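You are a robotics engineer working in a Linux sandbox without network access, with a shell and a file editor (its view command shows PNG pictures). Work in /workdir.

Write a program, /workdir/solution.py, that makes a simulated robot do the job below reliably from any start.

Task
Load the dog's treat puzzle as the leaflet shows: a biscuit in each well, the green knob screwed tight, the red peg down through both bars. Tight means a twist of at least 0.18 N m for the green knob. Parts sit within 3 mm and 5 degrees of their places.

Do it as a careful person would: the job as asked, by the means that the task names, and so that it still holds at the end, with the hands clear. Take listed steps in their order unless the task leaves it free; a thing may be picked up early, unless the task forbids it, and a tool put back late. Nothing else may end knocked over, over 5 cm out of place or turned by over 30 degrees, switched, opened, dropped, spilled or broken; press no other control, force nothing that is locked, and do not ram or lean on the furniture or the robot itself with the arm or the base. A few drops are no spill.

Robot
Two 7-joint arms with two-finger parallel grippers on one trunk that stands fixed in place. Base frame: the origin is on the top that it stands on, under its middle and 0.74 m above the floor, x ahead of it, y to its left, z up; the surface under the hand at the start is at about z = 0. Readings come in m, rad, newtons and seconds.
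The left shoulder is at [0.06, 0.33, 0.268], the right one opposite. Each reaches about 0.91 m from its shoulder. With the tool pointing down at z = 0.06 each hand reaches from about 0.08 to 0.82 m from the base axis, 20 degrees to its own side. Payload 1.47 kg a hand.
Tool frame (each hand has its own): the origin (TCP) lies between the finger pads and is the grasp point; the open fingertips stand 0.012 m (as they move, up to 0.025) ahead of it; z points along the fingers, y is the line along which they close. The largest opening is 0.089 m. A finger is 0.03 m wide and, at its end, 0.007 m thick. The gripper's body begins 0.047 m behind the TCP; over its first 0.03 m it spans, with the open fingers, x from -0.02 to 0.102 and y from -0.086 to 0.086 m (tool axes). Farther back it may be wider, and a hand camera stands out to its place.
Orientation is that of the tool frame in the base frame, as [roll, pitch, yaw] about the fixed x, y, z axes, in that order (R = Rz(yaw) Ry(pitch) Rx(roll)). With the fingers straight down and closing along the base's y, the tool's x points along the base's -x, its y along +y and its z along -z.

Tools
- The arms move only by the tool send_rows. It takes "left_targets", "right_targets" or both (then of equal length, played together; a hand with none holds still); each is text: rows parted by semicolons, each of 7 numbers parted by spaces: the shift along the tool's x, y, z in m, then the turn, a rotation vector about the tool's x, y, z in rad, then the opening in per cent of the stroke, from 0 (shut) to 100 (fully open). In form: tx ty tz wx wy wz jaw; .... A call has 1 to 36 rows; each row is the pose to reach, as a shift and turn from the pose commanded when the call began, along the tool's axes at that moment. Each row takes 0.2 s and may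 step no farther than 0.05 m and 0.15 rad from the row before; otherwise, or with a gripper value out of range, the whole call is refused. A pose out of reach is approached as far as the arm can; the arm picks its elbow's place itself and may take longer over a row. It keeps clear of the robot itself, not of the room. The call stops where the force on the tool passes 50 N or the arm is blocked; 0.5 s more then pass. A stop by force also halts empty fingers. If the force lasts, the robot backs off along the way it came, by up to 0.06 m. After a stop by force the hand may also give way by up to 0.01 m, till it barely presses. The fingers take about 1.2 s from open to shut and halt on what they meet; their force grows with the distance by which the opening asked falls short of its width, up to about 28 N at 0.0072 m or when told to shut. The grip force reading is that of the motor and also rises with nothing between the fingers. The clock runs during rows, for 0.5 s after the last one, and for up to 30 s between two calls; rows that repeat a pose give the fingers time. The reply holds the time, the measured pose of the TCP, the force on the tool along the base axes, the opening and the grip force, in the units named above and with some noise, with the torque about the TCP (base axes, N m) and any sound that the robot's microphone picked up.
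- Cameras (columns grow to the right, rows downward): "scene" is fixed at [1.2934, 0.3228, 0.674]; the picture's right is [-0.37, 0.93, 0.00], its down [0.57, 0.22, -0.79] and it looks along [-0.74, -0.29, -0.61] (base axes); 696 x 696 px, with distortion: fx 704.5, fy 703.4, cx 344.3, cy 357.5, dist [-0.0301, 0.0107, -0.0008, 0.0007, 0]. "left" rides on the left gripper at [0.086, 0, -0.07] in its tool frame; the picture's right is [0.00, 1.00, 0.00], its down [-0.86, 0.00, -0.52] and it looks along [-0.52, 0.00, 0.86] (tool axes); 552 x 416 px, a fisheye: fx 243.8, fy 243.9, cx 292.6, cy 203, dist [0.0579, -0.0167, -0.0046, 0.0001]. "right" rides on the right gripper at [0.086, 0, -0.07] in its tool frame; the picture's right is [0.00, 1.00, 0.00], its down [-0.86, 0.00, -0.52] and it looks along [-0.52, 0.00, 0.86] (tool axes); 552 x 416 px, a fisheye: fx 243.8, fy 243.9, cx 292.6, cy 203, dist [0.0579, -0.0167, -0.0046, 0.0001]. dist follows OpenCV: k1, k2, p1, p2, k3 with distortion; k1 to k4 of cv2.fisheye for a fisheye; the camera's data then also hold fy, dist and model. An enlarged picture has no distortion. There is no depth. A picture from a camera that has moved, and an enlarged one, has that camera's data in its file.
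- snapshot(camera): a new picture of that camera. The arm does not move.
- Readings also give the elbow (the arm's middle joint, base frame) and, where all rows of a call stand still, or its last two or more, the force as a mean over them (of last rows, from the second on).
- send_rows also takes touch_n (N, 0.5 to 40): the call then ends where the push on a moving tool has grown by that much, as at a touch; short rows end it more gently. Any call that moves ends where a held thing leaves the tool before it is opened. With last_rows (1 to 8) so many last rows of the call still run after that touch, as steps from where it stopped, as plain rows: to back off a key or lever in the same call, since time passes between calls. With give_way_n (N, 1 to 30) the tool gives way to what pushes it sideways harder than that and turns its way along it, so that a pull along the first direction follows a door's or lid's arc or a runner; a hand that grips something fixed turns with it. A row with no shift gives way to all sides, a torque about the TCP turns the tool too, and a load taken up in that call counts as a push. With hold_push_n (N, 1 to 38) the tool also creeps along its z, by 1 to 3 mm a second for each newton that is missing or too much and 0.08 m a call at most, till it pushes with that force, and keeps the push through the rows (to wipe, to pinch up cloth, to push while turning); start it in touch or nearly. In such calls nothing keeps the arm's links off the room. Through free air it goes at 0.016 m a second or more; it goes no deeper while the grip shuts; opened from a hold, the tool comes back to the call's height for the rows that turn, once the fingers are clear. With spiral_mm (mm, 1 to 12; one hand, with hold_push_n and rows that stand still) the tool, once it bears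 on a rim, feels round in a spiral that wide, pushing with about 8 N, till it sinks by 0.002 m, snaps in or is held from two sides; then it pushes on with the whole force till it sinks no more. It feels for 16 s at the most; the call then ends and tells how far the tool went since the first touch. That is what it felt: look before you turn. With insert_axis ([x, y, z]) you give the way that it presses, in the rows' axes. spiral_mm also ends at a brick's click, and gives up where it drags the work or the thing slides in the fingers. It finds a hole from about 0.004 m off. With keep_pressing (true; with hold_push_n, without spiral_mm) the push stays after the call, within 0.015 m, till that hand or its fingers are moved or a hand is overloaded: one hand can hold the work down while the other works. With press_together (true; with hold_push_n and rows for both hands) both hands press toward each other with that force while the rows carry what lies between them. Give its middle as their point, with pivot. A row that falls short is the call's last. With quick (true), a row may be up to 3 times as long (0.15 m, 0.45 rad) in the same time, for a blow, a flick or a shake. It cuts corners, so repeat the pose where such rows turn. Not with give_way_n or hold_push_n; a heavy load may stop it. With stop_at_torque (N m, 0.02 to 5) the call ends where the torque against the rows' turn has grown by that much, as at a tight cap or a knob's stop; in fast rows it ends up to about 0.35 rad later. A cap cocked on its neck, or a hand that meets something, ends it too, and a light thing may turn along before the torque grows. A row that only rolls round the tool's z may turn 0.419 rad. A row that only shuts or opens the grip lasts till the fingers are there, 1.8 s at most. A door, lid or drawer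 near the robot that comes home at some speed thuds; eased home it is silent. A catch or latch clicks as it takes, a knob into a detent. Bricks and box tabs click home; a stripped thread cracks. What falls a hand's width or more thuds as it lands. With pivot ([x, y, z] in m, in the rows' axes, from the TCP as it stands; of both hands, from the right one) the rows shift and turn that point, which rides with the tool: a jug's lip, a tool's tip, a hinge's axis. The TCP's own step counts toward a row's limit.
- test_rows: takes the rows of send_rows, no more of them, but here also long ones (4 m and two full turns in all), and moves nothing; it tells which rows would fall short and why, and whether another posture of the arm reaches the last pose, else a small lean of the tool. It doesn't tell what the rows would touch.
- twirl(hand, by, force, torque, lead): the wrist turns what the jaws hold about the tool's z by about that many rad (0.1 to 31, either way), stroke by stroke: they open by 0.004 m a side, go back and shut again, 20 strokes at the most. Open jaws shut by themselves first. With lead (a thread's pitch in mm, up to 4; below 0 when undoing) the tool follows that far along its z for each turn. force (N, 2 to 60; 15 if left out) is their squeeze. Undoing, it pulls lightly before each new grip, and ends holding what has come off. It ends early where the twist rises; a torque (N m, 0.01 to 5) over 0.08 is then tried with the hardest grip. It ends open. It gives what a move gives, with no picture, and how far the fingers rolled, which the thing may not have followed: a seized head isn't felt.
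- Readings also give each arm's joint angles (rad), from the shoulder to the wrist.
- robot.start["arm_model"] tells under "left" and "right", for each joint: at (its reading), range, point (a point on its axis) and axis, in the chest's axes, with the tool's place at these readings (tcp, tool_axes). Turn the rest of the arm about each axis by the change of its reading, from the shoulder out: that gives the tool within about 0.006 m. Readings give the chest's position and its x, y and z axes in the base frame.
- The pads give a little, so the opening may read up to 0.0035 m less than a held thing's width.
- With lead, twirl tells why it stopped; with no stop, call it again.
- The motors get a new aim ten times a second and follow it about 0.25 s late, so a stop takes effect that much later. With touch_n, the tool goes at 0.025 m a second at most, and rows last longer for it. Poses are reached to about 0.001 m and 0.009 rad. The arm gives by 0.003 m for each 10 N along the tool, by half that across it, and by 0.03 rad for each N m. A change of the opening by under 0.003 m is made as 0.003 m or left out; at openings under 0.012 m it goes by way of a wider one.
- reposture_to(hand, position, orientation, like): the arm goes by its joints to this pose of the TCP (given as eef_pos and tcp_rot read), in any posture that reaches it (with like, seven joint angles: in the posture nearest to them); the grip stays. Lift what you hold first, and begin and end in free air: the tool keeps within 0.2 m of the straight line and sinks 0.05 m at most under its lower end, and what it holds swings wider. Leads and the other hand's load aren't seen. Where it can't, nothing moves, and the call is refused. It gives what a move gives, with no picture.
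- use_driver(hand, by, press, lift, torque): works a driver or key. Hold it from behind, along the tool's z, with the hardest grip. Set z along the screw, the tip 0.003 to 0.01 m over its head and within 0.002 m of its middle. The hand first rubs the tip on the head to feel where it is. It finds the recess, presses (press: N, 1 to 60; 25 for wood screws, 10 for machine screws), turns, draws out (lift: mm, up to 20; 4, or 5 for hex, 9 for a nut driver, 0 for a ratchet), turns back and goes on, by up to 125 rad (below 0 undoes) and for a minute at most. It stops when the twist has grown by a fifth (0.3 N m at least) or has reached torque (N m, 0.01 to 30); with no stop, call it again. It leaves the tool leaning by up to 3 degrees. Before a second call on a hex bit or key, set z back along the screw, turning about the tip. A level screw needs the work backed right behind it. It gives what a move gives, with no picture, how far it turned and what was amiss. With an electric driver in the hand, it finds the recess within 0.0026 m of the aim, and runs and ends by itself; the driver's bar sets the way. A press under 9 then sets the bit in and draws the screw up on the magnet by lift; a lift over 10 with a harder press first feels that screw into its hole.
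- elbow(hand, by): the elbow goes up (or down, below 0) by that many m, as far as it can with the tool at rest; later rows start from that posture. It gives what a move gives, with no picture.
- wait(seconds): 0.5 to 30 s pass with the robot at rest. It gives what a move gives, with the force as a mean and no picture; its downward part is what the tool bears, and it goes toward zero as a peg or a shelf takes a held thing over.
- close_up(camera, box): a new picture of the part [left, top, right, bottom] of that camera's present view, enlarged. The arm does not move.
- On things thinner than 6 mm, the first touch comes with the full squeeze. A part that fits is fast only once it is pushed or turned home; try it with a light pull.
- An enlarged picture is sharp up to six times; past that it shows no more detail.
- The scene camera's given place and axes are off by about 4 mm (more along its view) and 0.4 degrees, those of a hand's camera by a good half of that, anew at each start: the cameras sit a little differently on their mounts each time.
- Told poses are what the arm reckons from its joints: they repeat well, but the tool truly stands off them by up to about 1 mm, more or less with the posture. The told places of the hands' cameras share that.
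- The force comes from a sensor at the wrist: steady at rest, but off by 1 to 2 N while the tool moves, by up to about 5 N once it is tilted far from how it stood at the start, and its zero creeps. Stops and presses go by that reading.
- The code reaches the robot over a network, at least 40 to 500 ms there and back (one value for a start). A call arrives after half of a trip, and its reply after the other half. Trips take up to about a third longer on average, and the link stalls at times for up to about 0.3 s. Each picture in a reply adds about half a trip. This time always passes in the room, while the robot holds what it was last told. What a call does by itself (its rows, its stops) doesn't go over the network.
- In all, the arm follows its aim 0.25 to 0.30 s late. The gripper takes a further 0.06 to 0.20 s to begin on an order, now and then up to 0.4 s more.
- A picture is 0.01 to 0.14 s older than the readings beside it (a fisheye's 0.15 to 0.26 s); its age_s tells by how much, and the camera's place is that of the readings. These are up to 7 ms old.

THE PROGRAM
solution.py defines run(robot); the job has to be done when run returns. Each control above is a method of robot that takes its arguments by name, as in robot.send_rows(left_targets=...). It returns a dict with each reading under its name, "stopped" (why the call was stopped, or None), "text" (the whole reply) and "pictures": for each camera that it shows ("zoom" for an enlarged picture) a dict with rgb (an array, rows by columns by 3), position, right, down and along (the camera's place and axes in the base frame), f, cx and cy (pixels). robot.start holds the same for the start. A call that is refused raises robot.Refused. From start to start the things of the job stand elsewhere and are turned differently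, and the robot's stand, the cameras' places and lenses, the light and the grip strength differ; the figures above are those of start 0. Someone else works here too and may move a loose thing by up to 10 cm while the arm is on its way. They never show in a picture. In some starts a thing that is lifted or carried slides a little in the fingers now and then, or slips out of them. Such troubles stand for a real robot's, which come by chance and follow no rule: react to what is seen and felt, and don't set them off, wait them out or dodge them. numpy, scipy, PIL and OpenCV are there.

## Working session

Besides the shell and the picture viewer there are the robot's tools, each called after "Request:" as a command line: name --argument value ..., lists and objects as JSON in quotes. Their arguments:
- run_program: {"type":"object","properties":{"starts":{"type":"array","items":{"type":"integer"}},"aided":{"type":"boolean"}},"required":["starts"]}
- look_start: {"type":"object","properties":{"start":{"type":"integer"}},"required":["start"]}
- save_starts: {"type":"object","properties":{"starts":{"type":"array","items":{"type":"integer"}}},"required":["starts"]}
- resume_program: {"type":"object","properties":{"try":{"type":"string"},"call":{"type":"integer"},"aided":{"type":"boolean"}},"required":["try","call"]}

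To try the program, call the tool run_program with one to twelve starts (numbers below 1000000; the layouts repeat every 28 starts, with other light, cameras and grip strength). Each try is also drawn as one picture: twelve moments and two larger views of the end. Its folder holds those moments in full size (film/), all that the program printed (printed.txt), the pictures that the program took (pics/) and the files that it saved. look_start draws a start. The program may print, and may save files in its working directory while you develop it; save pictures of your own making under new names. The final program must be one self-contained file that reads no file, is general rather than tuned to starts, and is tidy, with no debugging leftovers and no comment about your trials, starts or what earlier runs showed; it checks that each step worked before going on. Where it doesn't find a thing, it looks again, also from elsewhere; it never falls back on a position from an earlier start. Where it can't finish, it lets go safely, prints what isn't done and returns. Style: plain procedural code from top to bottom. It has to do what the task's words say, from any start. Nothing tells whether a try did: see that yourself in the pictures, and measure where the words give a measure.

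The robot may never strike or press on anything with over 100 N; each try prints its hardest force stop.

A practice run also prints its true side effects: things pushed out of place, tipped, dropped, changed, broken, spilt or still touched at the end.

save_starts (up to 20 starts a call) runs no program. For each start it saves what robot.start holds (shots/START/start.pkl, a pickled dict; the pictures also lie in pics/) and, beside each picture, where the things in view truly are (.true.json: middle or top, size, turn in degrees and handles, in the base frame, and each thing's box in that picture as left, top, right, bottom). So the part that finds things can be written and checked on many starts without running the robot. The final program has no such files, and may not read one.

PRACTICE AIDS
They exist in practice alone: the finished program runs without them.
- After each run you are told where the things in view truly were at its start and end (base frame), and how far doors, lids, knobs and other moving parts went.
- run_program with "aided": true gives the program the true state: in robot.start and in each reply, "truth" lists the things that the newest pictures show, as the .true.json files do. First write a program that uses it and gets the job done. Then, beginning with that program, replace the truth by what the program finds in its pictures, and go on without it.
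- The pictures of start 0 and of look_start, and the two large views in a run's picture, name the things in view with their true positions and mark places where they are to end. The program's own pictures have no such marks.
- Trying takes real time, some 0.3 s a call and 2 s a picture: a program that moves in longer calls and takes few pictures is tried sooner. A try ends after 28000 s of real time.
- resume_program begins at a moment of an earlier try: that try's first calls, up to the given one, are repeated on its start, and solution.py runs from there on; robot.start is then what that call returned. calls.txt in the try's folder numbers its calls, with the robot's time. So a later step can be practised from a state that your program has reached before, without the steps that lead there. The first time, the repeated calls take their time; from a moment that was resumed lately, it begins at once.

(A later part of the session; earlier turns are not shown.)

```bash
cd /workdir; cat w/a_head.py w/b_vision.py
```

```text
"""Load the dog's treat puzzle with the left arm, guided by its hand camera.

Poses are 4 x 4 matrices in the robot's base frame; lengths are in metres.
The z axis of a part points up when it is in place, and the x axis of the
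puzzle's base and of its bars points to the peg hole.
"""
from functools import lru_cache

import cv2
import numpy as np
from scipy.ndimage import gaussian_filter, gaussian_filter1d, maximum_filter
from scipy.optimize import least_squares
from scipy.spatial.transform import Rotation

# The parts. A part's origin is the middle of its top face; the peg's is the middle of its head.
BASE_SIZE = (0.24, 0.18, 0.038)
STUD_HEIGHT = 0.046
WELL_X, WELL_RADIUS, WELL_DEPTH = 0.078, 0.016, 0.015
HOLE_X, HOLE_RADIUS, PIVOT_RADIUS = 0.046, 0.00535, 0.0066
BAR_LENGTH = 0.21
WIDTH = {"blue bar": 0.046, "yellow bar": 0.046, "biscuit": 0.026, "knob": 0.034, "peg": 0.02}
HEIGHT = {"blue bar": 0.02, "yellow bar": 0.012, "biscuit": 0.013, "knob": 0.025, "peg": 0.022}
SHAFT_WIDTH, SHAFT_LENGTH = 0.0091, 0.044
BARS = ("blue bar", "yellow bar")
BISCUITS = ("biscuit 1", "biscuit 2", "biscuit 3", "biscuit 4")

# The board that the small parts lie on, with the peg's holder, and the sloping panel of the leaflet.
BOARD_WIDTH, BOARD_TOP, RIM_TOP = 0.2, 0.006, 0.009
HOLDER_PLACE, HOLDER_WIDTH = (0.05, 0.055), 0.028
LEAFLET_WIDTH, LEAFLET_LENGTH, LEAFLET_SLOPE = 0.42, 0.328, 0.941

# The robot.
SHOULDER = np.array([0.06, 0.33, 0.268])
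STROKE = 0.0888
HOVER = 0.045

# The robot's readings, aim, camera and grip; the poses of the things, as they were last seen.
state = {}
seen = {}


class Trouble(Exception):
    """A step did not go as planned."""


def kind_of(name):
    return name.rstrip(" 1234")


# ---------------------------------------------------------------- poses

def frame(position, axes=np.eye(3)):
    pose = np.eye(4)
    pose[:3, :3], pose[:3, 3] = axes, position
    return pose


def shift(x=0.0, y=0.0, z=0.0):
    return frame([x, y, z])


def turn(x=0.0, y=0.0, z=0.0):
    return frame([0, 0, 0], Rotation.from_rotvec([x, y, z]).as_matrix())


def nudge(values):
    return shift(*values[:3]) @ turn(*values[3:6])


def inverse(pose):
    return np.linalg.inv(pose)


def apply(pose, points):
    return np.asarray(points, float) @ pose[:3, :3].T + pose[:3, 3]


def heading(pose):
    return np.arctan2(pose[1, 0], pose[0, 0])


def tilt(pose):
    return np.arccos(np.clip(abs(pose[2, 2]), 0, 1))


def wrap(angle):
    return (angle + np.pi) % (2 * np.pi) - np.pi


def apart(first, second):
    return np.linalg.norm(first[:3, 3] - second[:3, 3])


def turn_between(first, second):
    return Rotation.from_matrix(first[:3, :3].T @ second[:3, :3]).as_rotvec()


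def hand_pose(position, yaw, lean=0.0):
    """Fingers down and the camera's side toward yaw; a positive lean tips the fingers that way."""
    return frame(position) @ turn(z=yaw) @ turn(x=np.pi) @ turn(y=lean)


# ---------------------------------------------------------------- shapes

def block(pose, size, rounding=0.0):
    """A box, with its edges along z rounded; full rounding makes it a cylinder."""
    return pose, np.array(size) / 2, rounding


def cylinder(pose, width, low, high):
    return block(pose @ shift(z=(low + high) / 2), [width, width, high - low], width / 2)


def distance(points, blocks):
    """Signed distance from each point to the nearest of the blocks."""
    nearest = np.full(np.shape(points)[:-1], 1.0)
    for pose, half, rounding in blocks:
        over = np.abs(apply(inverse(pose), points)) - half + [rounding, rounding, 0]
        flat = np.linalg.norm(np.maximum(over[..., :2], 0), axis=-1) + np.minimum(over[..., :2].max(-1), 0) - rounding
        high = over[..., 2]
        nearest = np.minimum(nearest, np.hypot(np.maximum(flat, 0), np.maximum(high, 0)) + np.minimum(np.maximum(flat, high), 0))
    return nearest


def fingertip(gap):
    """How far the fingertips stand ahead of the TCP; the fingers swing on links."""
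    return np.sqrt(0.055 ** 2 - (gap / 2 - 0.0089) ** 2) - 0.030


def hand_blocks(gap):
    tip, inner = fingertip(gap), gap / 2
    blocks = [block(shift(z=-0.101), [0.06, 0.104, 0.108]), block(shift(-0.043, 0, -0.1), [0.026, 0.04, 0.04]),
              block(shift(0.091, 0, -0.083), [0.036, 0.028, 0.036]), block(shift(0.056, 0, -0.11), [0.05, 0.012, 0.036]),
              cylinder(np.eye(4), 0.09, -0.3, -0.15)]
    for side in (-1, 1):
        blocks += [block(shift(0, side * (inner + 0.00375), tip - 0.02), [0.032, 0.0075, 0.04]),
                   block(shift(0, side * (inner + 0.011), tip - 0.024), [0.016, 0.007, 0.032]),
                   block(shift(0, side * (inner + 0.01), tip - 0.058), [0.028, 0.018, 0.036]),
                   block(shift(0, side * (inner + 0.027), tip - 0.067) @ turn(x=-side * 0.75), [0.014, 0.056, 0.018])]
    return blocks


def solids(name):
    """The room that a thing takes up, as blocks about its origin."""
    kind, middle = kind_of(name), np.eye(4)
    if kind == "base":
        return [block(shift(z=-BASE_SIZE[2] / 2), BASE_SIZE), cylinder(middle, 0.01, 0, STUD_HEIGHT)]
    if kind in BARS:
        return [block(shift(z=-HEIGHT[kind] / 2), [BAR_LENGTH, WIDTH[kind], HEIGHT[kind]])]
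    if kind == "peg":
        neck = -HEIGHT[kind] / 2
        return [cylinder(middle, WIDTH[kind], neck, -neck), cylinder(middle, SHAFT_WIDTH, neck - SHAFT_LENGTH, neck)]
    if kind == "board":
        rims = [block(turn(z=quarter * np.pi / 2) @ shift(BOARD_WIDTH / 2 - 0.003, 0, -RIM_TOP / 2), [0.006, BOARD_WIDTH, RIM_TOP])
                for quarter in range(4)]
        return rims + [block(shift(*HOLDER_PLACE, HOLDER_WIDTH / 2 - RIM_TOP), [HOLDER_WIDTH] * 3)]
    if kind == "leaflet":
        panel = turn(x=-LEAFLET_SLOPE) @ shift(y=-LEAFLET_LENGTH / 2)
        return [block(panel, [LEAFLET_WIDTH + 0.012, LEAFLET_LENGTH + 0.012, 0.016]),
                block(shift(y=-0.09), [LEAFLET_WIDTH + 0.006, 0.18, 0.008])]
    return [cylinder(middle, WIDTH[kind], -HEIGHT[kind], 0)]


def placed(pose, blocks):
    return [(pose @ place, half, rounding) for place, half, rounding in blocks]


def skin(blocks):
    """Points all over the blocks' faces."""
    points = []
    for pose, half, rounding in blocks:
        spacing = np.clip(np.sort(half)[1] / 3, 0.003, 0.012)
        grid = np.stack(np.meshgrid(*[np.linspace(-h, h, int(2 * h / spacing) + 2) for h in half]), -1).reshape(-1, 3)
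        depth = distance(grid, [(np.eye(4), half, rounding)])
        points.append(apply(pose, grid[(depth < 1e-6) & (depth > (-spacing if rounding else -1e-6))]))
    return np.vstack(points)


def box_corners(size, middle=(0, 0, 0)):
    return np.array([[x, y, z] for x in (-0.5, 0.5) for y in (-0.5, 0.5) for z in (-0.5, 0.5)]) * size + middle


def ring(radius, z=0.0, x=0.0, y=0.0, radius_y=None, count=24):
    angles = np.linspace(0, 2 * np.pi, count, endpoint=False)
    return np.column_stack([x + radius * np.cos(angles), y + (radius_y or radius) * np.sin(angles), np.full(count, z)])


def resample(corners, count):
    """Evenly spaced points along a closed polygon."""
    loop = np.vstack([corners, corners[:1]])
    way = np.r_[0, np.cumsum(np.linalg.norm(np.diff(loop, axis=0), axis=1))]
    return np.column_stack([np.interp(np.linspace(0, way[-1], count, endpoint=False), way, column) for column in loop.T])


def rectangle(length, width):
    return resample(np.array([[-1, -1, 0], [1, -1, 0], [1, 1, 0], [-1, 1, 0]]) * [length / 2, width / 2, 0], 120)


def lathe(profile):
    return np.vstack([ring(radius, z, count=48) for radius, z in profile])


def outlines(kind):
    """What the camera sees of a thing: its convex bodies as point sets, and the closed curves on its top."""
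    wells = [ring(WELL_RADIUS, x=side * WELL_X, count=36) for side in (-1, 1)]
    peg_hole = ring(HOLE_RADIUS, x=HOLE_X)
    if kind == "base":
        paws = []
        for x in (-0.0701, 0.0701):
            paws.append(ring(0.01045, x=x, y=-0.0669, radius_y=0.0094))
            paws += [ring(0.00445, x=x + dx, y=y, radius_y=0.0056, count=12)
                     for dx, y in ((-0.0152, -0.055), (-0.00565, -0.0462), (0.00565, -0.0462), (0.0152, -0.055))]
        return [box_corners(BASE_SIZE, [0, 0, -BASE_SIZE[2] / 2])], paws + wells + [peg_hole]
    if kind in BARS:
        body = box_corners([BAR_LENGTH, WIDTH[kind], HEIGHT[kind]], [0, 0, -HEIGHT[kind] / 2])
        return [body], [rectangle(BAR_LENGTH, WIDTH[kind])[::2], ring(PIVOT_RADIUS), peg_hole] + (wells if kind == "blue bar" else [])
    if kind == "biscuit":
        body = lathe([(0.0115, 0), (0.013, -0.0015), (0.013, -0.0115), (0.0115, -0.013)])
        return [body], [ring(0.0011, x=x, y=y, count=10) for x, y, _ in [*ring(0.007, count=6), (0, 0, 0)]]
    if kind == "knob":
        return [lathe([(0.014, 0), (0.0167, -0.0058), (0.0167, -0.015), (0.012, -0.025)])], [ring(0.014, count=48)]
    if kind == "peg":
        head = lathe([(0.004, 0.011), (0.01, 0.0065), (0.01, -0.0098), (0.0085, -0.0113)])
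        return [head, lathe([(SHAFT_WIDTH / 2, -0.012), (SHAFT_WIDTH / 2, -0.052), (0.0028, -0.055)])], []
    if kind == "board":
        holder = box_corners([HOLDER_WIDTH, HOLDER_WIDTH, HOLDER_WIDTH - BOARD_TOP], [*HOLDER_PLACE, 0.008])
        return [box_corners([BOARD_WIDTH, BOARD_WIDTH, RIM_TOP], [0, 0, -RIM_TOP / 2]), holder], []
    return [apply(turn(x=-LEAFLET_SLOPE), box_corners([LEAFLET_WIDTH, LEAFLET_LENGTH, 0.002], [0, -LEAFLET_LENGTH / 2, 0]))], []


def pattern(kind):
    """How a thing is picked out in a picture: flat curves, what fills them, the chart's cell, the curves' margin, their period."""
    if kind == "base":
        return outlines(kind)[1], "marks", 0.002, 0.003, 2 * np.pi
    if kind in BARS:
        return [rectangle(BAR_LENGTH, WIDTH[kind])], kind.split()[0], 0.002, 0.005, np.pi
    if kind == "biscuit":
        return outlines(kind)[1], "dots", 0.0005, 0.001, np.pi / 3
    if kind == "brown spot":
        return [ring(0.0135)], "brown", 0.001, 0.004, 0.01
    if kind == "knob":
        return [ring(0.0175)], "green", 0.001, 0.005, 0.01
    if kind == "peg":
        return [ring(0.0115)], "red", 0.001, 0.005, 0.01
    if kind == "board":
        return [rectangle(BOARD_WIDTH, BOARD_WIDTH)], "grey", 0.002, 0.006, np.pi / 2
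    return [np.linspace([LEAFLET_WIDTH / 2, 0, 0], [-LEAFLET_WIDTH / 2, 0, 0], 100)], "grey", 0.003, 0.006, 2 * np.pi


# ---------------------------------------------------------------- pictures

def told_frame(picture):
    return frame(picture["position"], np.column_stack([picture["right"], picture["down"], picture["along"]]))


def project(picture, points):
    x, y, z = np.moveaxis(apply(inverse(picture["frame"]), points), -1, 0)
    if picture.get("model") == "fisheye":
        radius = np.maximum(np.hypot(x, y), 1e-9)
        angle = np.arctan2(radius, z)
        scale = angle * np.polyval([*picture["dist"][::-1], 1], angle ** 2) / radius
    else:
        scale = 1 / np.maximum(z, 1e-3)
    return np.stack([picture["cx"] + picture["f"] * x * scale, picture["cy"] + picture["f"] * y * scale], -1)


def sample(picture, pixels):
    """The colours at a grid of pixels, and which of these lie inside the picture."""
    height, width = picture["rgb"].shape[:2]
    pixels = np.clip(pixels, -9, 9999).astype(np.float32)
    colours = cv2.remap(picture["rgb"].astype(np.float32), pixels[..., 0], pixels[..., 1], cv2.INTER_LINEAR,
                        borderMode=cv2.BORDER_REPLICATE)
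    return colours, ((pixels >= 0) & (pixels <= [width - 1, height - 1])).all(-1)


def ramp(values, low, high):
    return np.clip((values - low) / (high - low), 0, 1)


def darkness(colours, size):
    """How much darker than their surroundings the spots of up to that many pixels are."""
    grey = cv2.GaussianBlur(colours[..., 0], (0, 0), 0.7) + 5
    return 1 - grey / cv2.morphologyEx(grey, cv2.MORPH_CLOSE, np.ones((int(size) | 1,) * 2, np.uint8))


def likeness(colours, surface, cell):
    """From 0 to 1, how much each place of a picture looks like that kind of surface."""
    if surface == "marks":
        return ramp(darkness(colours, 0.04 / cell), 0.1, 0.3)
    if surface == "dots":
        return ramp(darkness(colours, 0.004 / cell), 0.03, 0.2)
    red, green, blue = np.moveaxis(np.log(colours + 8), -1, 0)
    if surface == "brown":
        return 3 * ramp(red - green, 0.25, 0.85)
    if surface == "blue":
        return ramp(blue - red, 0.3, 0.55) * ramp(blue - green, 0.05, 0.15)
    if surface == "yellow":
        return ramp((green - blue) - 2 * (red - green), 0.15, 0.4) * ramp(red - green, -0.25, -0.1)
    if surface == "green":
        return ramp(green - np.maximum(red, blue), 0.1, 0.3)
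    if surface == "red":
        return ramp((red - green) - (green - blue), 0.35, 0.7)
    return ramp(red - blue, 0.5, 0.3)


def grain(rgb):
    """The slope that a picture's colours have where there is no edge."""
    slopes = gaussian_filter(np.sqrt(rgb.astype(np.float32)), (0.7, 1, 0), order=(0, 1, 0))
    return max(np.median(np.linalg.norm(slopes, axis=2)), 0.02)


def visible(picture, places):
    """Which of the places the picture shows, with nothing known in front of them."""
    eye = picture["frame"][:3, 3]
    rays = places[:, None] + (eye - places)[:, None] * (np.linspace(0.12, 0.9, 40) ** 2)[None, :, None]
    return sample(picture, project(picture, places)[None])[1][0] & (distance(rays, picture["cover"]).min(1) > 0.0005)


def match(picture, kind, plane, half):
    """Slide and turn a thing's pattern over a plane of the picture; the good places as (score, pose), best first.

    The score is the likeness just inside the pattern's curves less that just outside them.
    """
    curves, surface, cell, margin, period = pattern(kind)
    points = np.vstack(curves)
    along = np.vstack([np.roll(curve, -1, 0) - np.roll(curve, 1, 0) for curve in curves])
    outward = np.cross(along, [0, 0, margin]) / np.linalg.norm(along, axis=1)[:, None]
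    radius = np.linalg.norm(points, axis=1).max() + margin
    size = int(radius / cell) + 2
    steps = np.arange(-half - radius, half + radius, cell)
    grid = np.stack([*np.meshgrid(steps, steps), np.zeros((len(steps),) * 2)], -1)
    colours, inside = sample(picture, project(picture, apply(plane, grid)))
    chart = cv2.GaussianBlur((likeness(colours, surface, cell) * inside).astype(np.float32), (0, 0), margin / cell / 2)
    best, best_yaw = np.full(chart.shape, -1.0), np.zeros(chart.shape)
    for yaw in np.arange(-period / 2, period / 2, 1.2 * margin / radius):
        kernel = np.zeros((2 * size + 1,) * 2, np.float32)
        for side in (-1, 1):
            columns, rows, _ = np.rint(apply(turn(z=yaw), points + side * outward) / cell + size).astype(int).T
            np.add.at(kernel, (rows, columns), -side / len(points))
        score = cv2.filter2D(chart, -1, kernel, borderType=cv2.BORDER_CONSTANT)
        best_yaw[score > best] = yaw
        best = np.maximum(best, score)
    peaks = np.argwhere((best == maximum_filter(best, int(0.036 / cell))) & (best > 0.3) & (np.abs(grid).max(-1) < half))
    places = [(best[r, c], plane @ shift(steps[c], steps[r]) @ turn(z=best_yaw[r, c])) for r, c in peaks]
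    places = [place for place in places if visible(picture, apply(place[1], points[::4])).mean() > 0.6]
    return sorted(places, key=lambda place: -place[0])


def find_edges(picture, kind, pose, reach):
    """The edges in the picture within reach of the thing's visible outline.

    Gives the outline's points on the thing, their normals and the edges in pixels, and the edges' strength.
    """
    bodies, curves = outlines(kind)
    for body in bodies:
        hull = cv2.convexHull(project(picture, apply(pose, body)).astype(np.float32), returnPoints=False)
        curves.append(resample(body[hull[:, 0]], 72))
    points = np.vstack(curves)
    along = np.vstack([np.roll(curve, -1, 0) - np.roll(curve, 1, 0) for curve in curves])
    places, eye = apply(pose, points), picture["frame"][:3, 3]
    pixels = project(picture, places)
    tangents = project(picture, apply(pose, points + 0.01 * along)) - pixels
    normals = tangents[:, ::-1] * [1, -1] / (np.linalg.norm(tangents, axis=1)[:, None] + 1e-12)
    offsets = np.linspace(-1, 1, 33) * max(2.5, reach * picture["f"] / np.linalg.norm(places - eye, axis=1).mean())
    colours, _ = sample(picture, pixels[:, None] + offsets[None, :, None] * normals[:, None])
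    step = offsets[1] - offsets[0]
    slope = np.linalg.norm(gaussian_filter1d(np.sqrt(colours), max(1.0, 1.0 / step), axis=1, order=1), axis=2) / step
    peak = (slope[:, 1:-1] * (1 - 0.5 * np.linspace(-1, 1, 31) ** 2)).argmax(1) + 1
    before, strength, after = (slope[np.arange(len(points)), peak + k] for k in (-1, 0, 1))
    offset = offsets[peak] + step * np.clip((before - after) / np.minimum(2 * (before - 2 * strength + after), -1e-9), -1, 1)
    keep = visible(picture, places)
    return points[keep], normals[keep], (pixels + offset[:, None] * normals)[keep], strength[keep] / picture["grain"]


def edge_errors(picture, pose, edges):
    """How many pixels each edge lies off its outline."""
    points, normals, pixels, _ = edges
    return ((project(picture, apply(pose, points)) - pixels) * normals).sum(1)


def pixel_size(picture, pose):
    return apart(pose, picture["frame"]) / picture["f"]


def agreement(pictures, kind, pose, slack=0.0004):
    """The share of the thing's visible outline that lies on an edge, in the picture where it is least."""
    shares = []
    for picture in pictures:
        size = pixel_size(picture, pose)
        edges = find_edges(picture, kind, pose, 2.5 * max(slack, size))
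        good = (np.abs(edge_errors(picture, pose, edges)) < max(slack / size, 1)) * ramp(edges[3], 2, 4)
        shares.append(good.sum() / max(len(good), 30))
    return min(shares)


def fit(pictures, kind, guess, doubt, reach=0.003, axes=None):
    """Fit a thing's outline to the edges of the pictures; doubt is the leeway along and about its own axes, or those given."""
    doubt, values = np.array(doubt) + 1e-7, np.zeros(6)
    pivot = guess if axes is None else frame(guess[:3, 3], axes[:3, :3])

    def moved(values):
        return pivot @ nudge(values * doubt) @ inverse(pivot) @ guess

    for reach in np.geomspace(reach, 0.0006, 4):
        edges = [find_edges(picture, kind, moved(values), reach) for picture in pictures]
        weights = np.concatenate([ramp(found[3], 1.5, 5) for found in edges])

        def errors(trial):
            pose = moved(trial)
            off = [edge_errors(picture, pose, found) * pixel_size(picture, pose) for picture, found in zip(pictures, edges)]
            return np.r_[np.arcsinh(np.concatenate(off) / reach * 8) * weights, trial]

        values = least_squares(errors, values, loss="soft_l1", max_nfev=15).x
    return moved(values)


def best_fit(pictures, kind, guesses, doubt, reach=0.003, axes=None):
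    """The best of the fits from the likeliest guesses, and its agreement."""
    guesses = sorted(guesses, key=lambda guess: -agreement(pictures, kind, guess, reach / 2))[:4]
    fits = [fit(pictures, kind, guess, doubt, reach, axes) for guess in guesses]
    return max(((pose, agreement(pictures, kind, pose)) for pose in fits), key=lambda found: found[1])
```

```bash
cd /workdir; cat w/c_motion.py w/d_look.py
```

```text
# ---------------------------------------------------------------- moving

def note(reply):
    state["reading"] = reply
    return reply


def tool_pose(hand="left"):
    reading = state["reading"]
    return frame(reading[hand + "_eef_pos"], Rotation.from_euler("xyz", reading[hand + "_tcp_rot"]).as_matrix())


def bearing(pose):
    """The direction from the left shoulder; the wrist rolls nearly half a turn to either side of it."""
    return np.arctan2(pose[1, 3] - SHOULDER[1], pose[0, 3] - SHOULDER[0])


def stance(pose, hand="left"):
    """A hand's pose as position, swing away from straight down and a yaw that its wrist can roll to."""
    swing = Rotation.align_vectors([pose[:3, 2]], [[0, 0, -1]])[0].as_rotvec()
    middle = bearing(pose) if hand == "left" else np.pi
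    return np.r_[pose[:3, 3], swing, middle + wrap(heading(turn(*-swing) @ pose) - middle)]


def between(start, goal, pace, hand="left"):
    """The poses on the straight way from start to goal, at most pace apart."""
    first, last = stance(start, hand), stance(goal, hand)
    count = int(max(apart(start, goal) / pace, np.linalg.norm((last - first)[3:]) / 0.12)) + 1
    return [nudge(values) @ hand_pose([0, 0, 0], values[6]) for values in np.linspace(first, last, count + 1)[1:]]


def reachable(pose):
    """Whether the wrist lies within the arm's length, with its roll short of the limits."""
    x, y, z = apply(inverse(pose @ shift(z=-0.247)), SHOULDER)
    return np.hypot(np.hypot(x, y) - 0.076, z) < 0.638 and abs(stance(pose)[6] - bearing(pose)) < 2.6


def obstacles(*ignored):
    blocks = [cylinder(np.eye(4), 0.11, 0, 0.9), cylinder(shift(*SHOULDER[:2]), 0.15, 0, 0.3)]
    for name, pose in seen.items():
        if name not in (*ignored, state["held"]):
            blocks += placed(pose, solids(name))
    return blocks


@lru_cache(None)
def hand_skin(opening):
    return skin(hand_blocks(opening))


def room(pose, opening, *ignored):
    """How near the hand and its load would come to the other things."""
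    points = hand_skin(round(opening, 3))
    if state["held"] and state["held"] not in ignored:
        points = np.vstack([points, skin(placed(state["grip"], solids(state["held"])))])
    return distance(apply(pose, points), obstacles(*ignored)).min()


def roomiest(choices, least, *ignored):
    """Of choices that begin (penalty, hand pose, opening), the reachable one with the most room less its penalty."""
    best, best_score, ample = None, -1.0, 0.006
    for choice in sorted(choices, key=lambda choice: choice[0]):
        penalty, pose, opening = choice[:3]
        if ample - penalty > best_score and reachable(pose) and reachable(shift(z=HOVER) @ pose):
            free = min(room(pose, opening, *ignored), ample)
            if free > least and free - penalty > best_score:
                best, best_score = choice, free - penalty
    return best


def play(robot, start, poses, opening, hand="left", **options):
    """Send the poses as rows, in as many calls as it takes; gives why the arm stopped, if it did."""
    for first in range(0, len(poses), 24):
        part = poses[first:first + 24]
        rows = [[*apply(inverse(start), pose[:3, 3]), *turn_between(start, pose), 100 * opening / STROKE] for pose in part]
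        text = ";".join(" ".join(f"{value:.5f}" for value in row) for row in rows)
        stopped = note(robot.send_rows(**{hand + "_targets": text}, **options))["stopped"]
        if stopped:
            return stopped
        start = part[-1]
    return None


def move(robot, *corners, pace=0.04, **options):
    """Move the left hand through the corners; tells whether a touch ended the move.

    The joints have some slack, so only half of the error that is left is taken as an error of the aim.
    """
    corners = [state["aim"], *corners]
    poses = [pose for start, goal in zip(corners, corners[1:]) for pose in between(start, goal, pace)]
    stopped = play(robot, corners[0], poses, state["opening"], **options)
    state["aim"] = now = tool_pose()
    if stopped and "as was asked" not in stopped:
        raise Trouble("the arm stopped: " + stopped)
    error = np.r_[apply(inverse(now), corners[-1][:3, 3]), turn_between(now, corners[-1])]
    if not stopped and np.abs(error[:3]).max() < 0.002 and np.abs(error[3:]).max() < 0.02:
        state["aim"] = now @ nudge(error / 2)
    return bool(stopped)


def arrived(goal):
    return apart(tool_pose(), goal) < 0.003 and np.linalg.norm(turn_between(tool_pose(), goal)) < 0.03


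def travel(robot, goal):
    """Go to the goal at the lowest height that is clear."""
    for _ in range(3):
        for height in (0, 0.13, 0.17, 0.22, 0.28, 0.36):
            start, end = (shift(z=max(height - pose[2, 3], 0)) @ pose for pose in (state["aim"], goal))
            if all(room(pose, state["opening"]) > 0.012 for pose in between(start, end, 0.015)[:-1]):
                break
        move(robot, *[corner for corner in (start, end) if min(apart(corner, state["aim"]), apart(corner, goal)) > 0], goal)
        if arrived(goal):
            return
    raise Trouble("the arm does not reach its goal")


def settle(robot, goal):
    """Bring the hand's load as near to its place at the goal as the joints allow."""
    for _ in range(4):
        move(robot, goal, goal, goal)
        if np.linalg.norm((tool_pose() @ state["grip"] - goal @ state["grip"])[:2, 3]) < 0.0004:
            return


def lower(robot, goal, pace=0.004, force=4):
    """Go down to the goal, or until something is touched; gives how far above the goal the hand has ended."""
    move(robot, goal, pace=pace, touch_n=force)
    return tool_pose()[2, 3] - goal[2, 3]


def rise(robot, height=HOVER):
    move(robot, shift(z=height) @ state["aim"], pace=0.015)


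def set_jaws(robot, opening):
    state["opening"] = opening
    move(robot, state["aim"])
    return state["reading"]["left_finger_gap"]


def park_right_arm(robot):
    start = tool_pose("right")
    corners = [start, shift(z=0.4 - start[2, 3]) @ start, hand_pose([0.2, -0.4, 0.42], np.pi), hand_pose([0.12, -0.58, 0.42], np.pi - 0.8)]
    poses = [pose for first, last in zip(corners, corners[1:]) for pose in between(first, last, 0.045, "right")]
    play(robot, start, poses, STROKE, "right")
    if apart(tool_pose("right"), corners[-1]) > 0.08:
        raise Trouble("the right arm does not get out of the way")


# ---------------------------------------------------------------- looking

def prepared(picture, name):
    """The picture with its camera's true pose and with what may hide the named thing in it."""
    cover = obstacles(name) + placed(tool_pose(), hand_blocks(state["reading"]["left_finger_gap"]))
    if state["held"] not in (None, name):
        cover += placed(tool_pose() @ state["grip"], solids(state["held"]))
    return {**picture, "frame": told_frame(picture) @ state["correction"], "cover": cover, "grain": grain(picture["rgb"])}


def look(robot, name, places):
    """An enlarged picture of the places from the hand camera; for a measurement the arm first comes to rest."""
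    if name != "table":
        note(robot.wait(seconds=0.8))
    lens = {**state["lens"], "frame": tool_pose() @ state["mount"] @ state["correction"]}
    pixels, size = project(lens, places), np.array(lens["rgb"].shape[1::-1])
    low = np.clip(pixels.min(0), 0, size - 40).astype(int)
    high = np.clip(pixels.max(0), low + 40, size).astype(int)
    picture = prepared(robot.close_up(camera="left", box=[*low.tolist(), *high.tolist()])["pictures"]["zoom"], name)
    dbg("look", name, "f", picture["f"]); PICS.append((len(DEV), name, picture))
    return picture


def surroundings(name, pose, margin):
    """Points round a thing that take in the margin."""
    corners = np.vstack(outlines(kind_of(name))[0])
    return apply(pose, box_corners(np.ptp(corners, axis=0) + [2 * margin, 2 * margin, 0], (corners.min(0) + corners.max(0)) / 2))


def viewpoints(name, target, span, yaw=0.0, sides=(0.0,)):
    """Hand poses, side by side and near that yaw, from which the camera sees the target at that distance."""
    gaze = np.array([-0.28, 0, 0.96])
    choices = [(lean, more) for lean in (0, 0.3, 0.55, 0.8) for more in (0, 0.6, -0.6, 1.2, -1.2, 1.8, -1.8, 2.5, -2.5)]
    for lean, more in sorted(choices, key=lambda choice: choice[0] + abs(choice[1])):
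        middle = hand_pose(target, yaw + more, lean) @ frame(-state["mount"][:3, 3] - span * gaze)
        poses = [middle @ shift(y=side) for side in sides]
        rays = [np.linspace(target, (pose @ state["mount"])[:3, 3], 20)[5:] for pose in poses]
        if all(reachable(pose) and room(pose, state["opening"]) > 0.02 for pose in poses) and distance(np.array(rays), obstacles(name)).min() > 0:
            return sorted(poses, key=lambda pose: apart(pose, state["aim"]))
    raise Trouble(f"there is no place to see the {name} from")


def find_leaflet(robot):
    """Find the leaflet, which stands beside the work, from above its top edge."""
    for x in (0.55, 0.42, 0.62):
        travel(robot, hand_pose([x, 0.12, 0.33], -np.pi / 2, 0.45))
        picture = prepared(robot.snapshot(camera="left")["pictures"]["left"], "leaflet")
        guesses = [pose @ shift(x=along) for _, pose in match(picture, "leaflet", shift(0.6, -0.1), 0.22)[:3] for along in (-0.03, 0, 0.03)]
        if guesses:
            pose, share = best_fit([picture], "leaflet", guesses, [0.03, 0.01, 0, 0, 0, 0.05], 0.02)
            dbg("leaflet", pose @ shift(y=-0.0965), share); PICS.append((len(DEV), "leaflet", picture))
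            if share > 0.5:
                seen["leaflet"] = pose
                return


def usual_height(kind):
    return {"base": BASE_SIZE[2], "board": RIM_TOP, "biscuit": 0.016, "knob": 0.025, "peg": 0.025}.get(kind, 0.028)


def scan(robot, spot):
    """Note the things round a spot of the table that are not yet known."""
    picture = look(robot, "table", ring(0.17, 0.02, *spot))
    for name in ("base", "board", *BARS, "knob", "peg"):
        if name in seen or name == state["held"]:
            continue
        for score, pose in match(picture, name, shift(*spot, usual_height(name)), 0.2)[:2]:
            dbg("scan", name, score, pose)
            if name == "board":
                pose, share = best_fit([picture], name, [pose @ turn(z=k * np.pi / 2) for k in range(4)], [0.01, 0.01, 0, 0, 0, 0.05], 0.006)
                score = min(score, agreement([picture], name, pose, 0.001))
                dbg("board", score, share, pose)
            if score > 0.55:
                remember(name, pose)
                break
    wells = [seen["base"] @ well(owner, side) for owner, side in state["filled"] if "base" in seen]
    for score, pose in match(picture, "brown spot", shift(*spot, usual_height("biscuit")), 0.2):
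        taken = wells + [seen[name] for name in BISCUITS if name in seen]
        free = [name for name in BISCUITS[len(state["filled"]):] if name not in seen and name != state["held"]]
        if 0.45 < score < 1.7 and free and all(np.linalg.norm((pose - other)[:2, 3]) > 0.022 for other in taken):
            dots = match(look(robot, "table", apply(pose, ring(0.035))), "biscuit", pose, 0.01)
            dbg("scan", free[0], score, pose, [d[0] for d in dots])
            if dots and dots[0][0] > 0.4:
                seen[free[0]] = dots[0][1]


def search(robot, *names):
    """Look over the table until the named things are found; the second time round from other sides."""
    for yaw, offset in ((0.0, 0.0), (-1.0, 0.05), (1.0, -0.05)):
        spots = [np.array(spot) + offset for spot in
                 ((0.25, 0.15), (0.27, 0.0), (0.25, -0.15), (0.56, -0.01), (0.56, 0.2), (0.84, 0.0), (0.8, 0.2))]
        while spots:
            if all(name in seen for name in names):
                return
            spots.sort(key=lambda spot: np.linalg.norm(spot - state["aim"][:2, 3]))
            spot = spots.pop(0)
            travel(robot, viewpoints("table", [*spot, 0.02], 0.34, yaw)[0])
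            scan(robot, spot)
    if not all(name in seen for name in names):
        raise Trouble("cannot find the " + ", ".join(name for name in names if name not in seen))


def seat(name):
    """Where a part belongs, in the frame of the puzzle's base."""
    stack = HEIGHT["blue bar"] + HEIGHT["yellow bar"]
    return {"blue bar": shift(z=HEIGHT["blue bar"]), "yellow bar": shift(z=stack), "knob": shift(z=stack + HEIGHT["knob"]),
            "peg": shift(HOLE_X, 0, stack + HEIGHT["peg"] / 2)}[name]


def remember(name, pose):
    """Note a thing's pose; what is mounted on the base goes with it."""
    seen[name] = pose
    if name == "base":
        seen.update({part: pose @ seat(part) for part in state["mounted"]})


def crossing(pictures, places):
    """The point nearest to the rays from each picture's camera through its place."""
    rays = [place[:3, 3] - picture["frame"][:3, 3] for picture, place in zip(pictures, places)]
    across = [np.eye(3) - np.outer(ray, ray) / (ray @ ray) for ray in rays]
    return np.linalg.solve(sum(across), sum(plane @ place[:3, 3] for plane, place in zip(across, places)))


def measure(pictures, name):
    """A thing's pose from two pictures of it, and how well it fits them."""
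    kind, last = kind_of(name), seen[name]
    found = [match(picture, kind, frame(last[:3, 3]), 0.035 if kind == "biscuit" else 0.06) for picture in pictures]
    dbg("measure", name, [["%.2f" % f[0] for f in places[:3]] for places in found])
    if not all(found):
        return last, 0.0
    places = [min((pose for score, pose in each if score > 0.7 * each[0][0]), key=lambda pose: apart(pose, last)) for each in found]
    guess = frame(crossing(pictures, places), places[0][:3, :3])
    if kind == "base":
        return best_fit(pictures, kind, [shift(z=BASE_SIZE[2] - last[2, 3]) @ places[0]], [0.005, 0.005, 0, 0, 0, 0.05], 0.004)
    if kind in BARS:
        pose = fit(pictures, kind, guess @ shift(z=HEIGHT[kind] / 3), [0.01, 0.01, 0.01, 0, 0.1, 0.1], 0.008)
        pose, _ = best_fit(pictures, kind, [pose @ turn(x=roll) for roll in (0, -0.2, 0.2)], [0.003, 0.003, 0.003, 0.02, 0.02, 0.02])
        return best_fit(pictures, kind, [pose, pose @ turn(z=np.pi)], [0.001, 0.001, 0.001, 0.02, 0.01, 0.01], 0.001)
    if kind == "biscuit":
        return best_fit(pictures, kind, [guess], [0.002, 0.002, 0.002, 0.02, 0.02, 0.1], 0.001)
    if kind == "knob":
        return best_fit(pictures, kind, [guess @ shift(z=0.01)], [0.003, 0.003, 0.005, 0.01, 0.01, 0], 0.004)
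    if guess[2, 3] > 0.035:
        return best_fit(pictures, kind, [guess], [0.003, 0.003, 0.003, 0.02, 0.02, 0])
    guesses = [guess @ turn(z=yaw) @ turn(y=1.45) for yaw in np.arange(0, 2 * np.pi, 0.1)]
    return best_fit(pictures, kind, guesses, [0.003, 0.003, 0.003, 0.1, 0.1, 0], 0.004)


def locate(robot, name):
    """Find a thing's pose from close by, searching the table for it if it is not where it was."""
    span, margin = (0.28, 0.03) if name in ("base", *BARS) else (0.18, 0.05 if name == "peg" else 0.03)
    for yaw in (0.0, 0.8, -0.8, 0.0):
        search(robot, name)
        pictures = []
        for pose in viewpoints(name, seen[name][:3, 3], span, yaw, (-0.2 * span, 0.2 * span)):
            travel(robot, pose)
            pictures.append(look(robot, name, surroundings(name, seen[name], margin)))
        pose, share = measure(pictures, name)
        dbg("locate", name, pose, share); FITS.append((len(DEV), name, pose))
        if share > 0.45:
            remember(name, pose)
            return
        del seen[name]
    raise Trouble(f"cannot make out the {name}")


def still_there(robot, name, places):
    """Check, from where the hand is, that a thing lies as it was last seen, and refine its pose."""
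    kind, last = kind_of(name), seen[name]
    picture = look(robot, name, places)
    doubt = [0.002, 0.002, 0.001 if name in ("base", *BARS) else 0.0001, 0, 0, 0.02]
    pose, share = best_fit([picture], kind, [last], doubt, 0.001 if kind == "biscuit" else 0.003, np.eye(4))
    dbg("still", name, pose, share, "moved", apart(pose, last)); FITS.append((len(DEV), name, pose))
    if share > 0.45 and apart(pose, last) < 0.004:
        remember(name, pose)
        return True
    return False


def calibrate(robot):
    """Find how the camera truly sits on the hand, from three views of the base."""
    marks = np.vstack(outlines("base")[1])[::6]
    doubt = np.array([0.003, 0.003, 0.004, 0.006, 0.006, 0.006, 0.05, 0.05, 0.0002, 0.001, 0.001, 0.2])
    for _ in range(3):
        search(robot, "base")
        views = []
        for yaw in (-1.0, 1.2, 0.1):
            travel(robot, viewpoints("base", seen["base"][:3, 3], 0.25, yaw)[0])
            picture = look(robot, "base", surroundings("base", seen["base"], 0.01))
            guesses = [pose for _, pose in match(picture, "base", seen["base"], 0.04)[:1]]
            pose, share = best_fit([picture], "base", guesses or [seen["base"]], [0.01, 0.01, 0.01, 0.02, 0.02, 0.05], 0.005)
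            dbg("calib view", pose, share); FITS.append((len(DEV), "base", pose))
            if share > 0.45:
                views.append((picture, project(picture, apply(pose, marks))))
        level = shift(*seen["base"][:2, 3], BASE_SIZE[2]) @ turn(z=heading(seen["base"]))

        def errors(values):
            correction, base = nudge(values[:6] * doubt[:6]), level @ nudge(values[6:] * doubt[6:])
            off = [project({**picture, "frame": picture["frame"] @ correction}, apply(base, marks)) - pixels for picture, pixels in views]
            return np.r_[np.ravel(off), values]

        result = least_squares(errors, np.zeros(12))
        dbg("calib", np.round(result.x * doubt, 4), "rms", np.sqrt(np.mean(result.fun[:-12] ** 2)), np.abs(result.fun[:-12]).max())
        if len(views) == 3 and np.sqrt(np.mean(result.fun[:-12] ** 2)) < 1.5:
            state["correction"] = state["correction"] @ nudge(result.x[:6] * doubt[:6])
            remember("base", shift(z=-result.x[8] * doubt[8]) @ level @ shift(*result.x[6:9] * doubt[6:9]) @ turn(z=result.x[11] * doubt[11]))
            return
        del seen["base"]
    raise Trouble("the views of the base do not agree")
```

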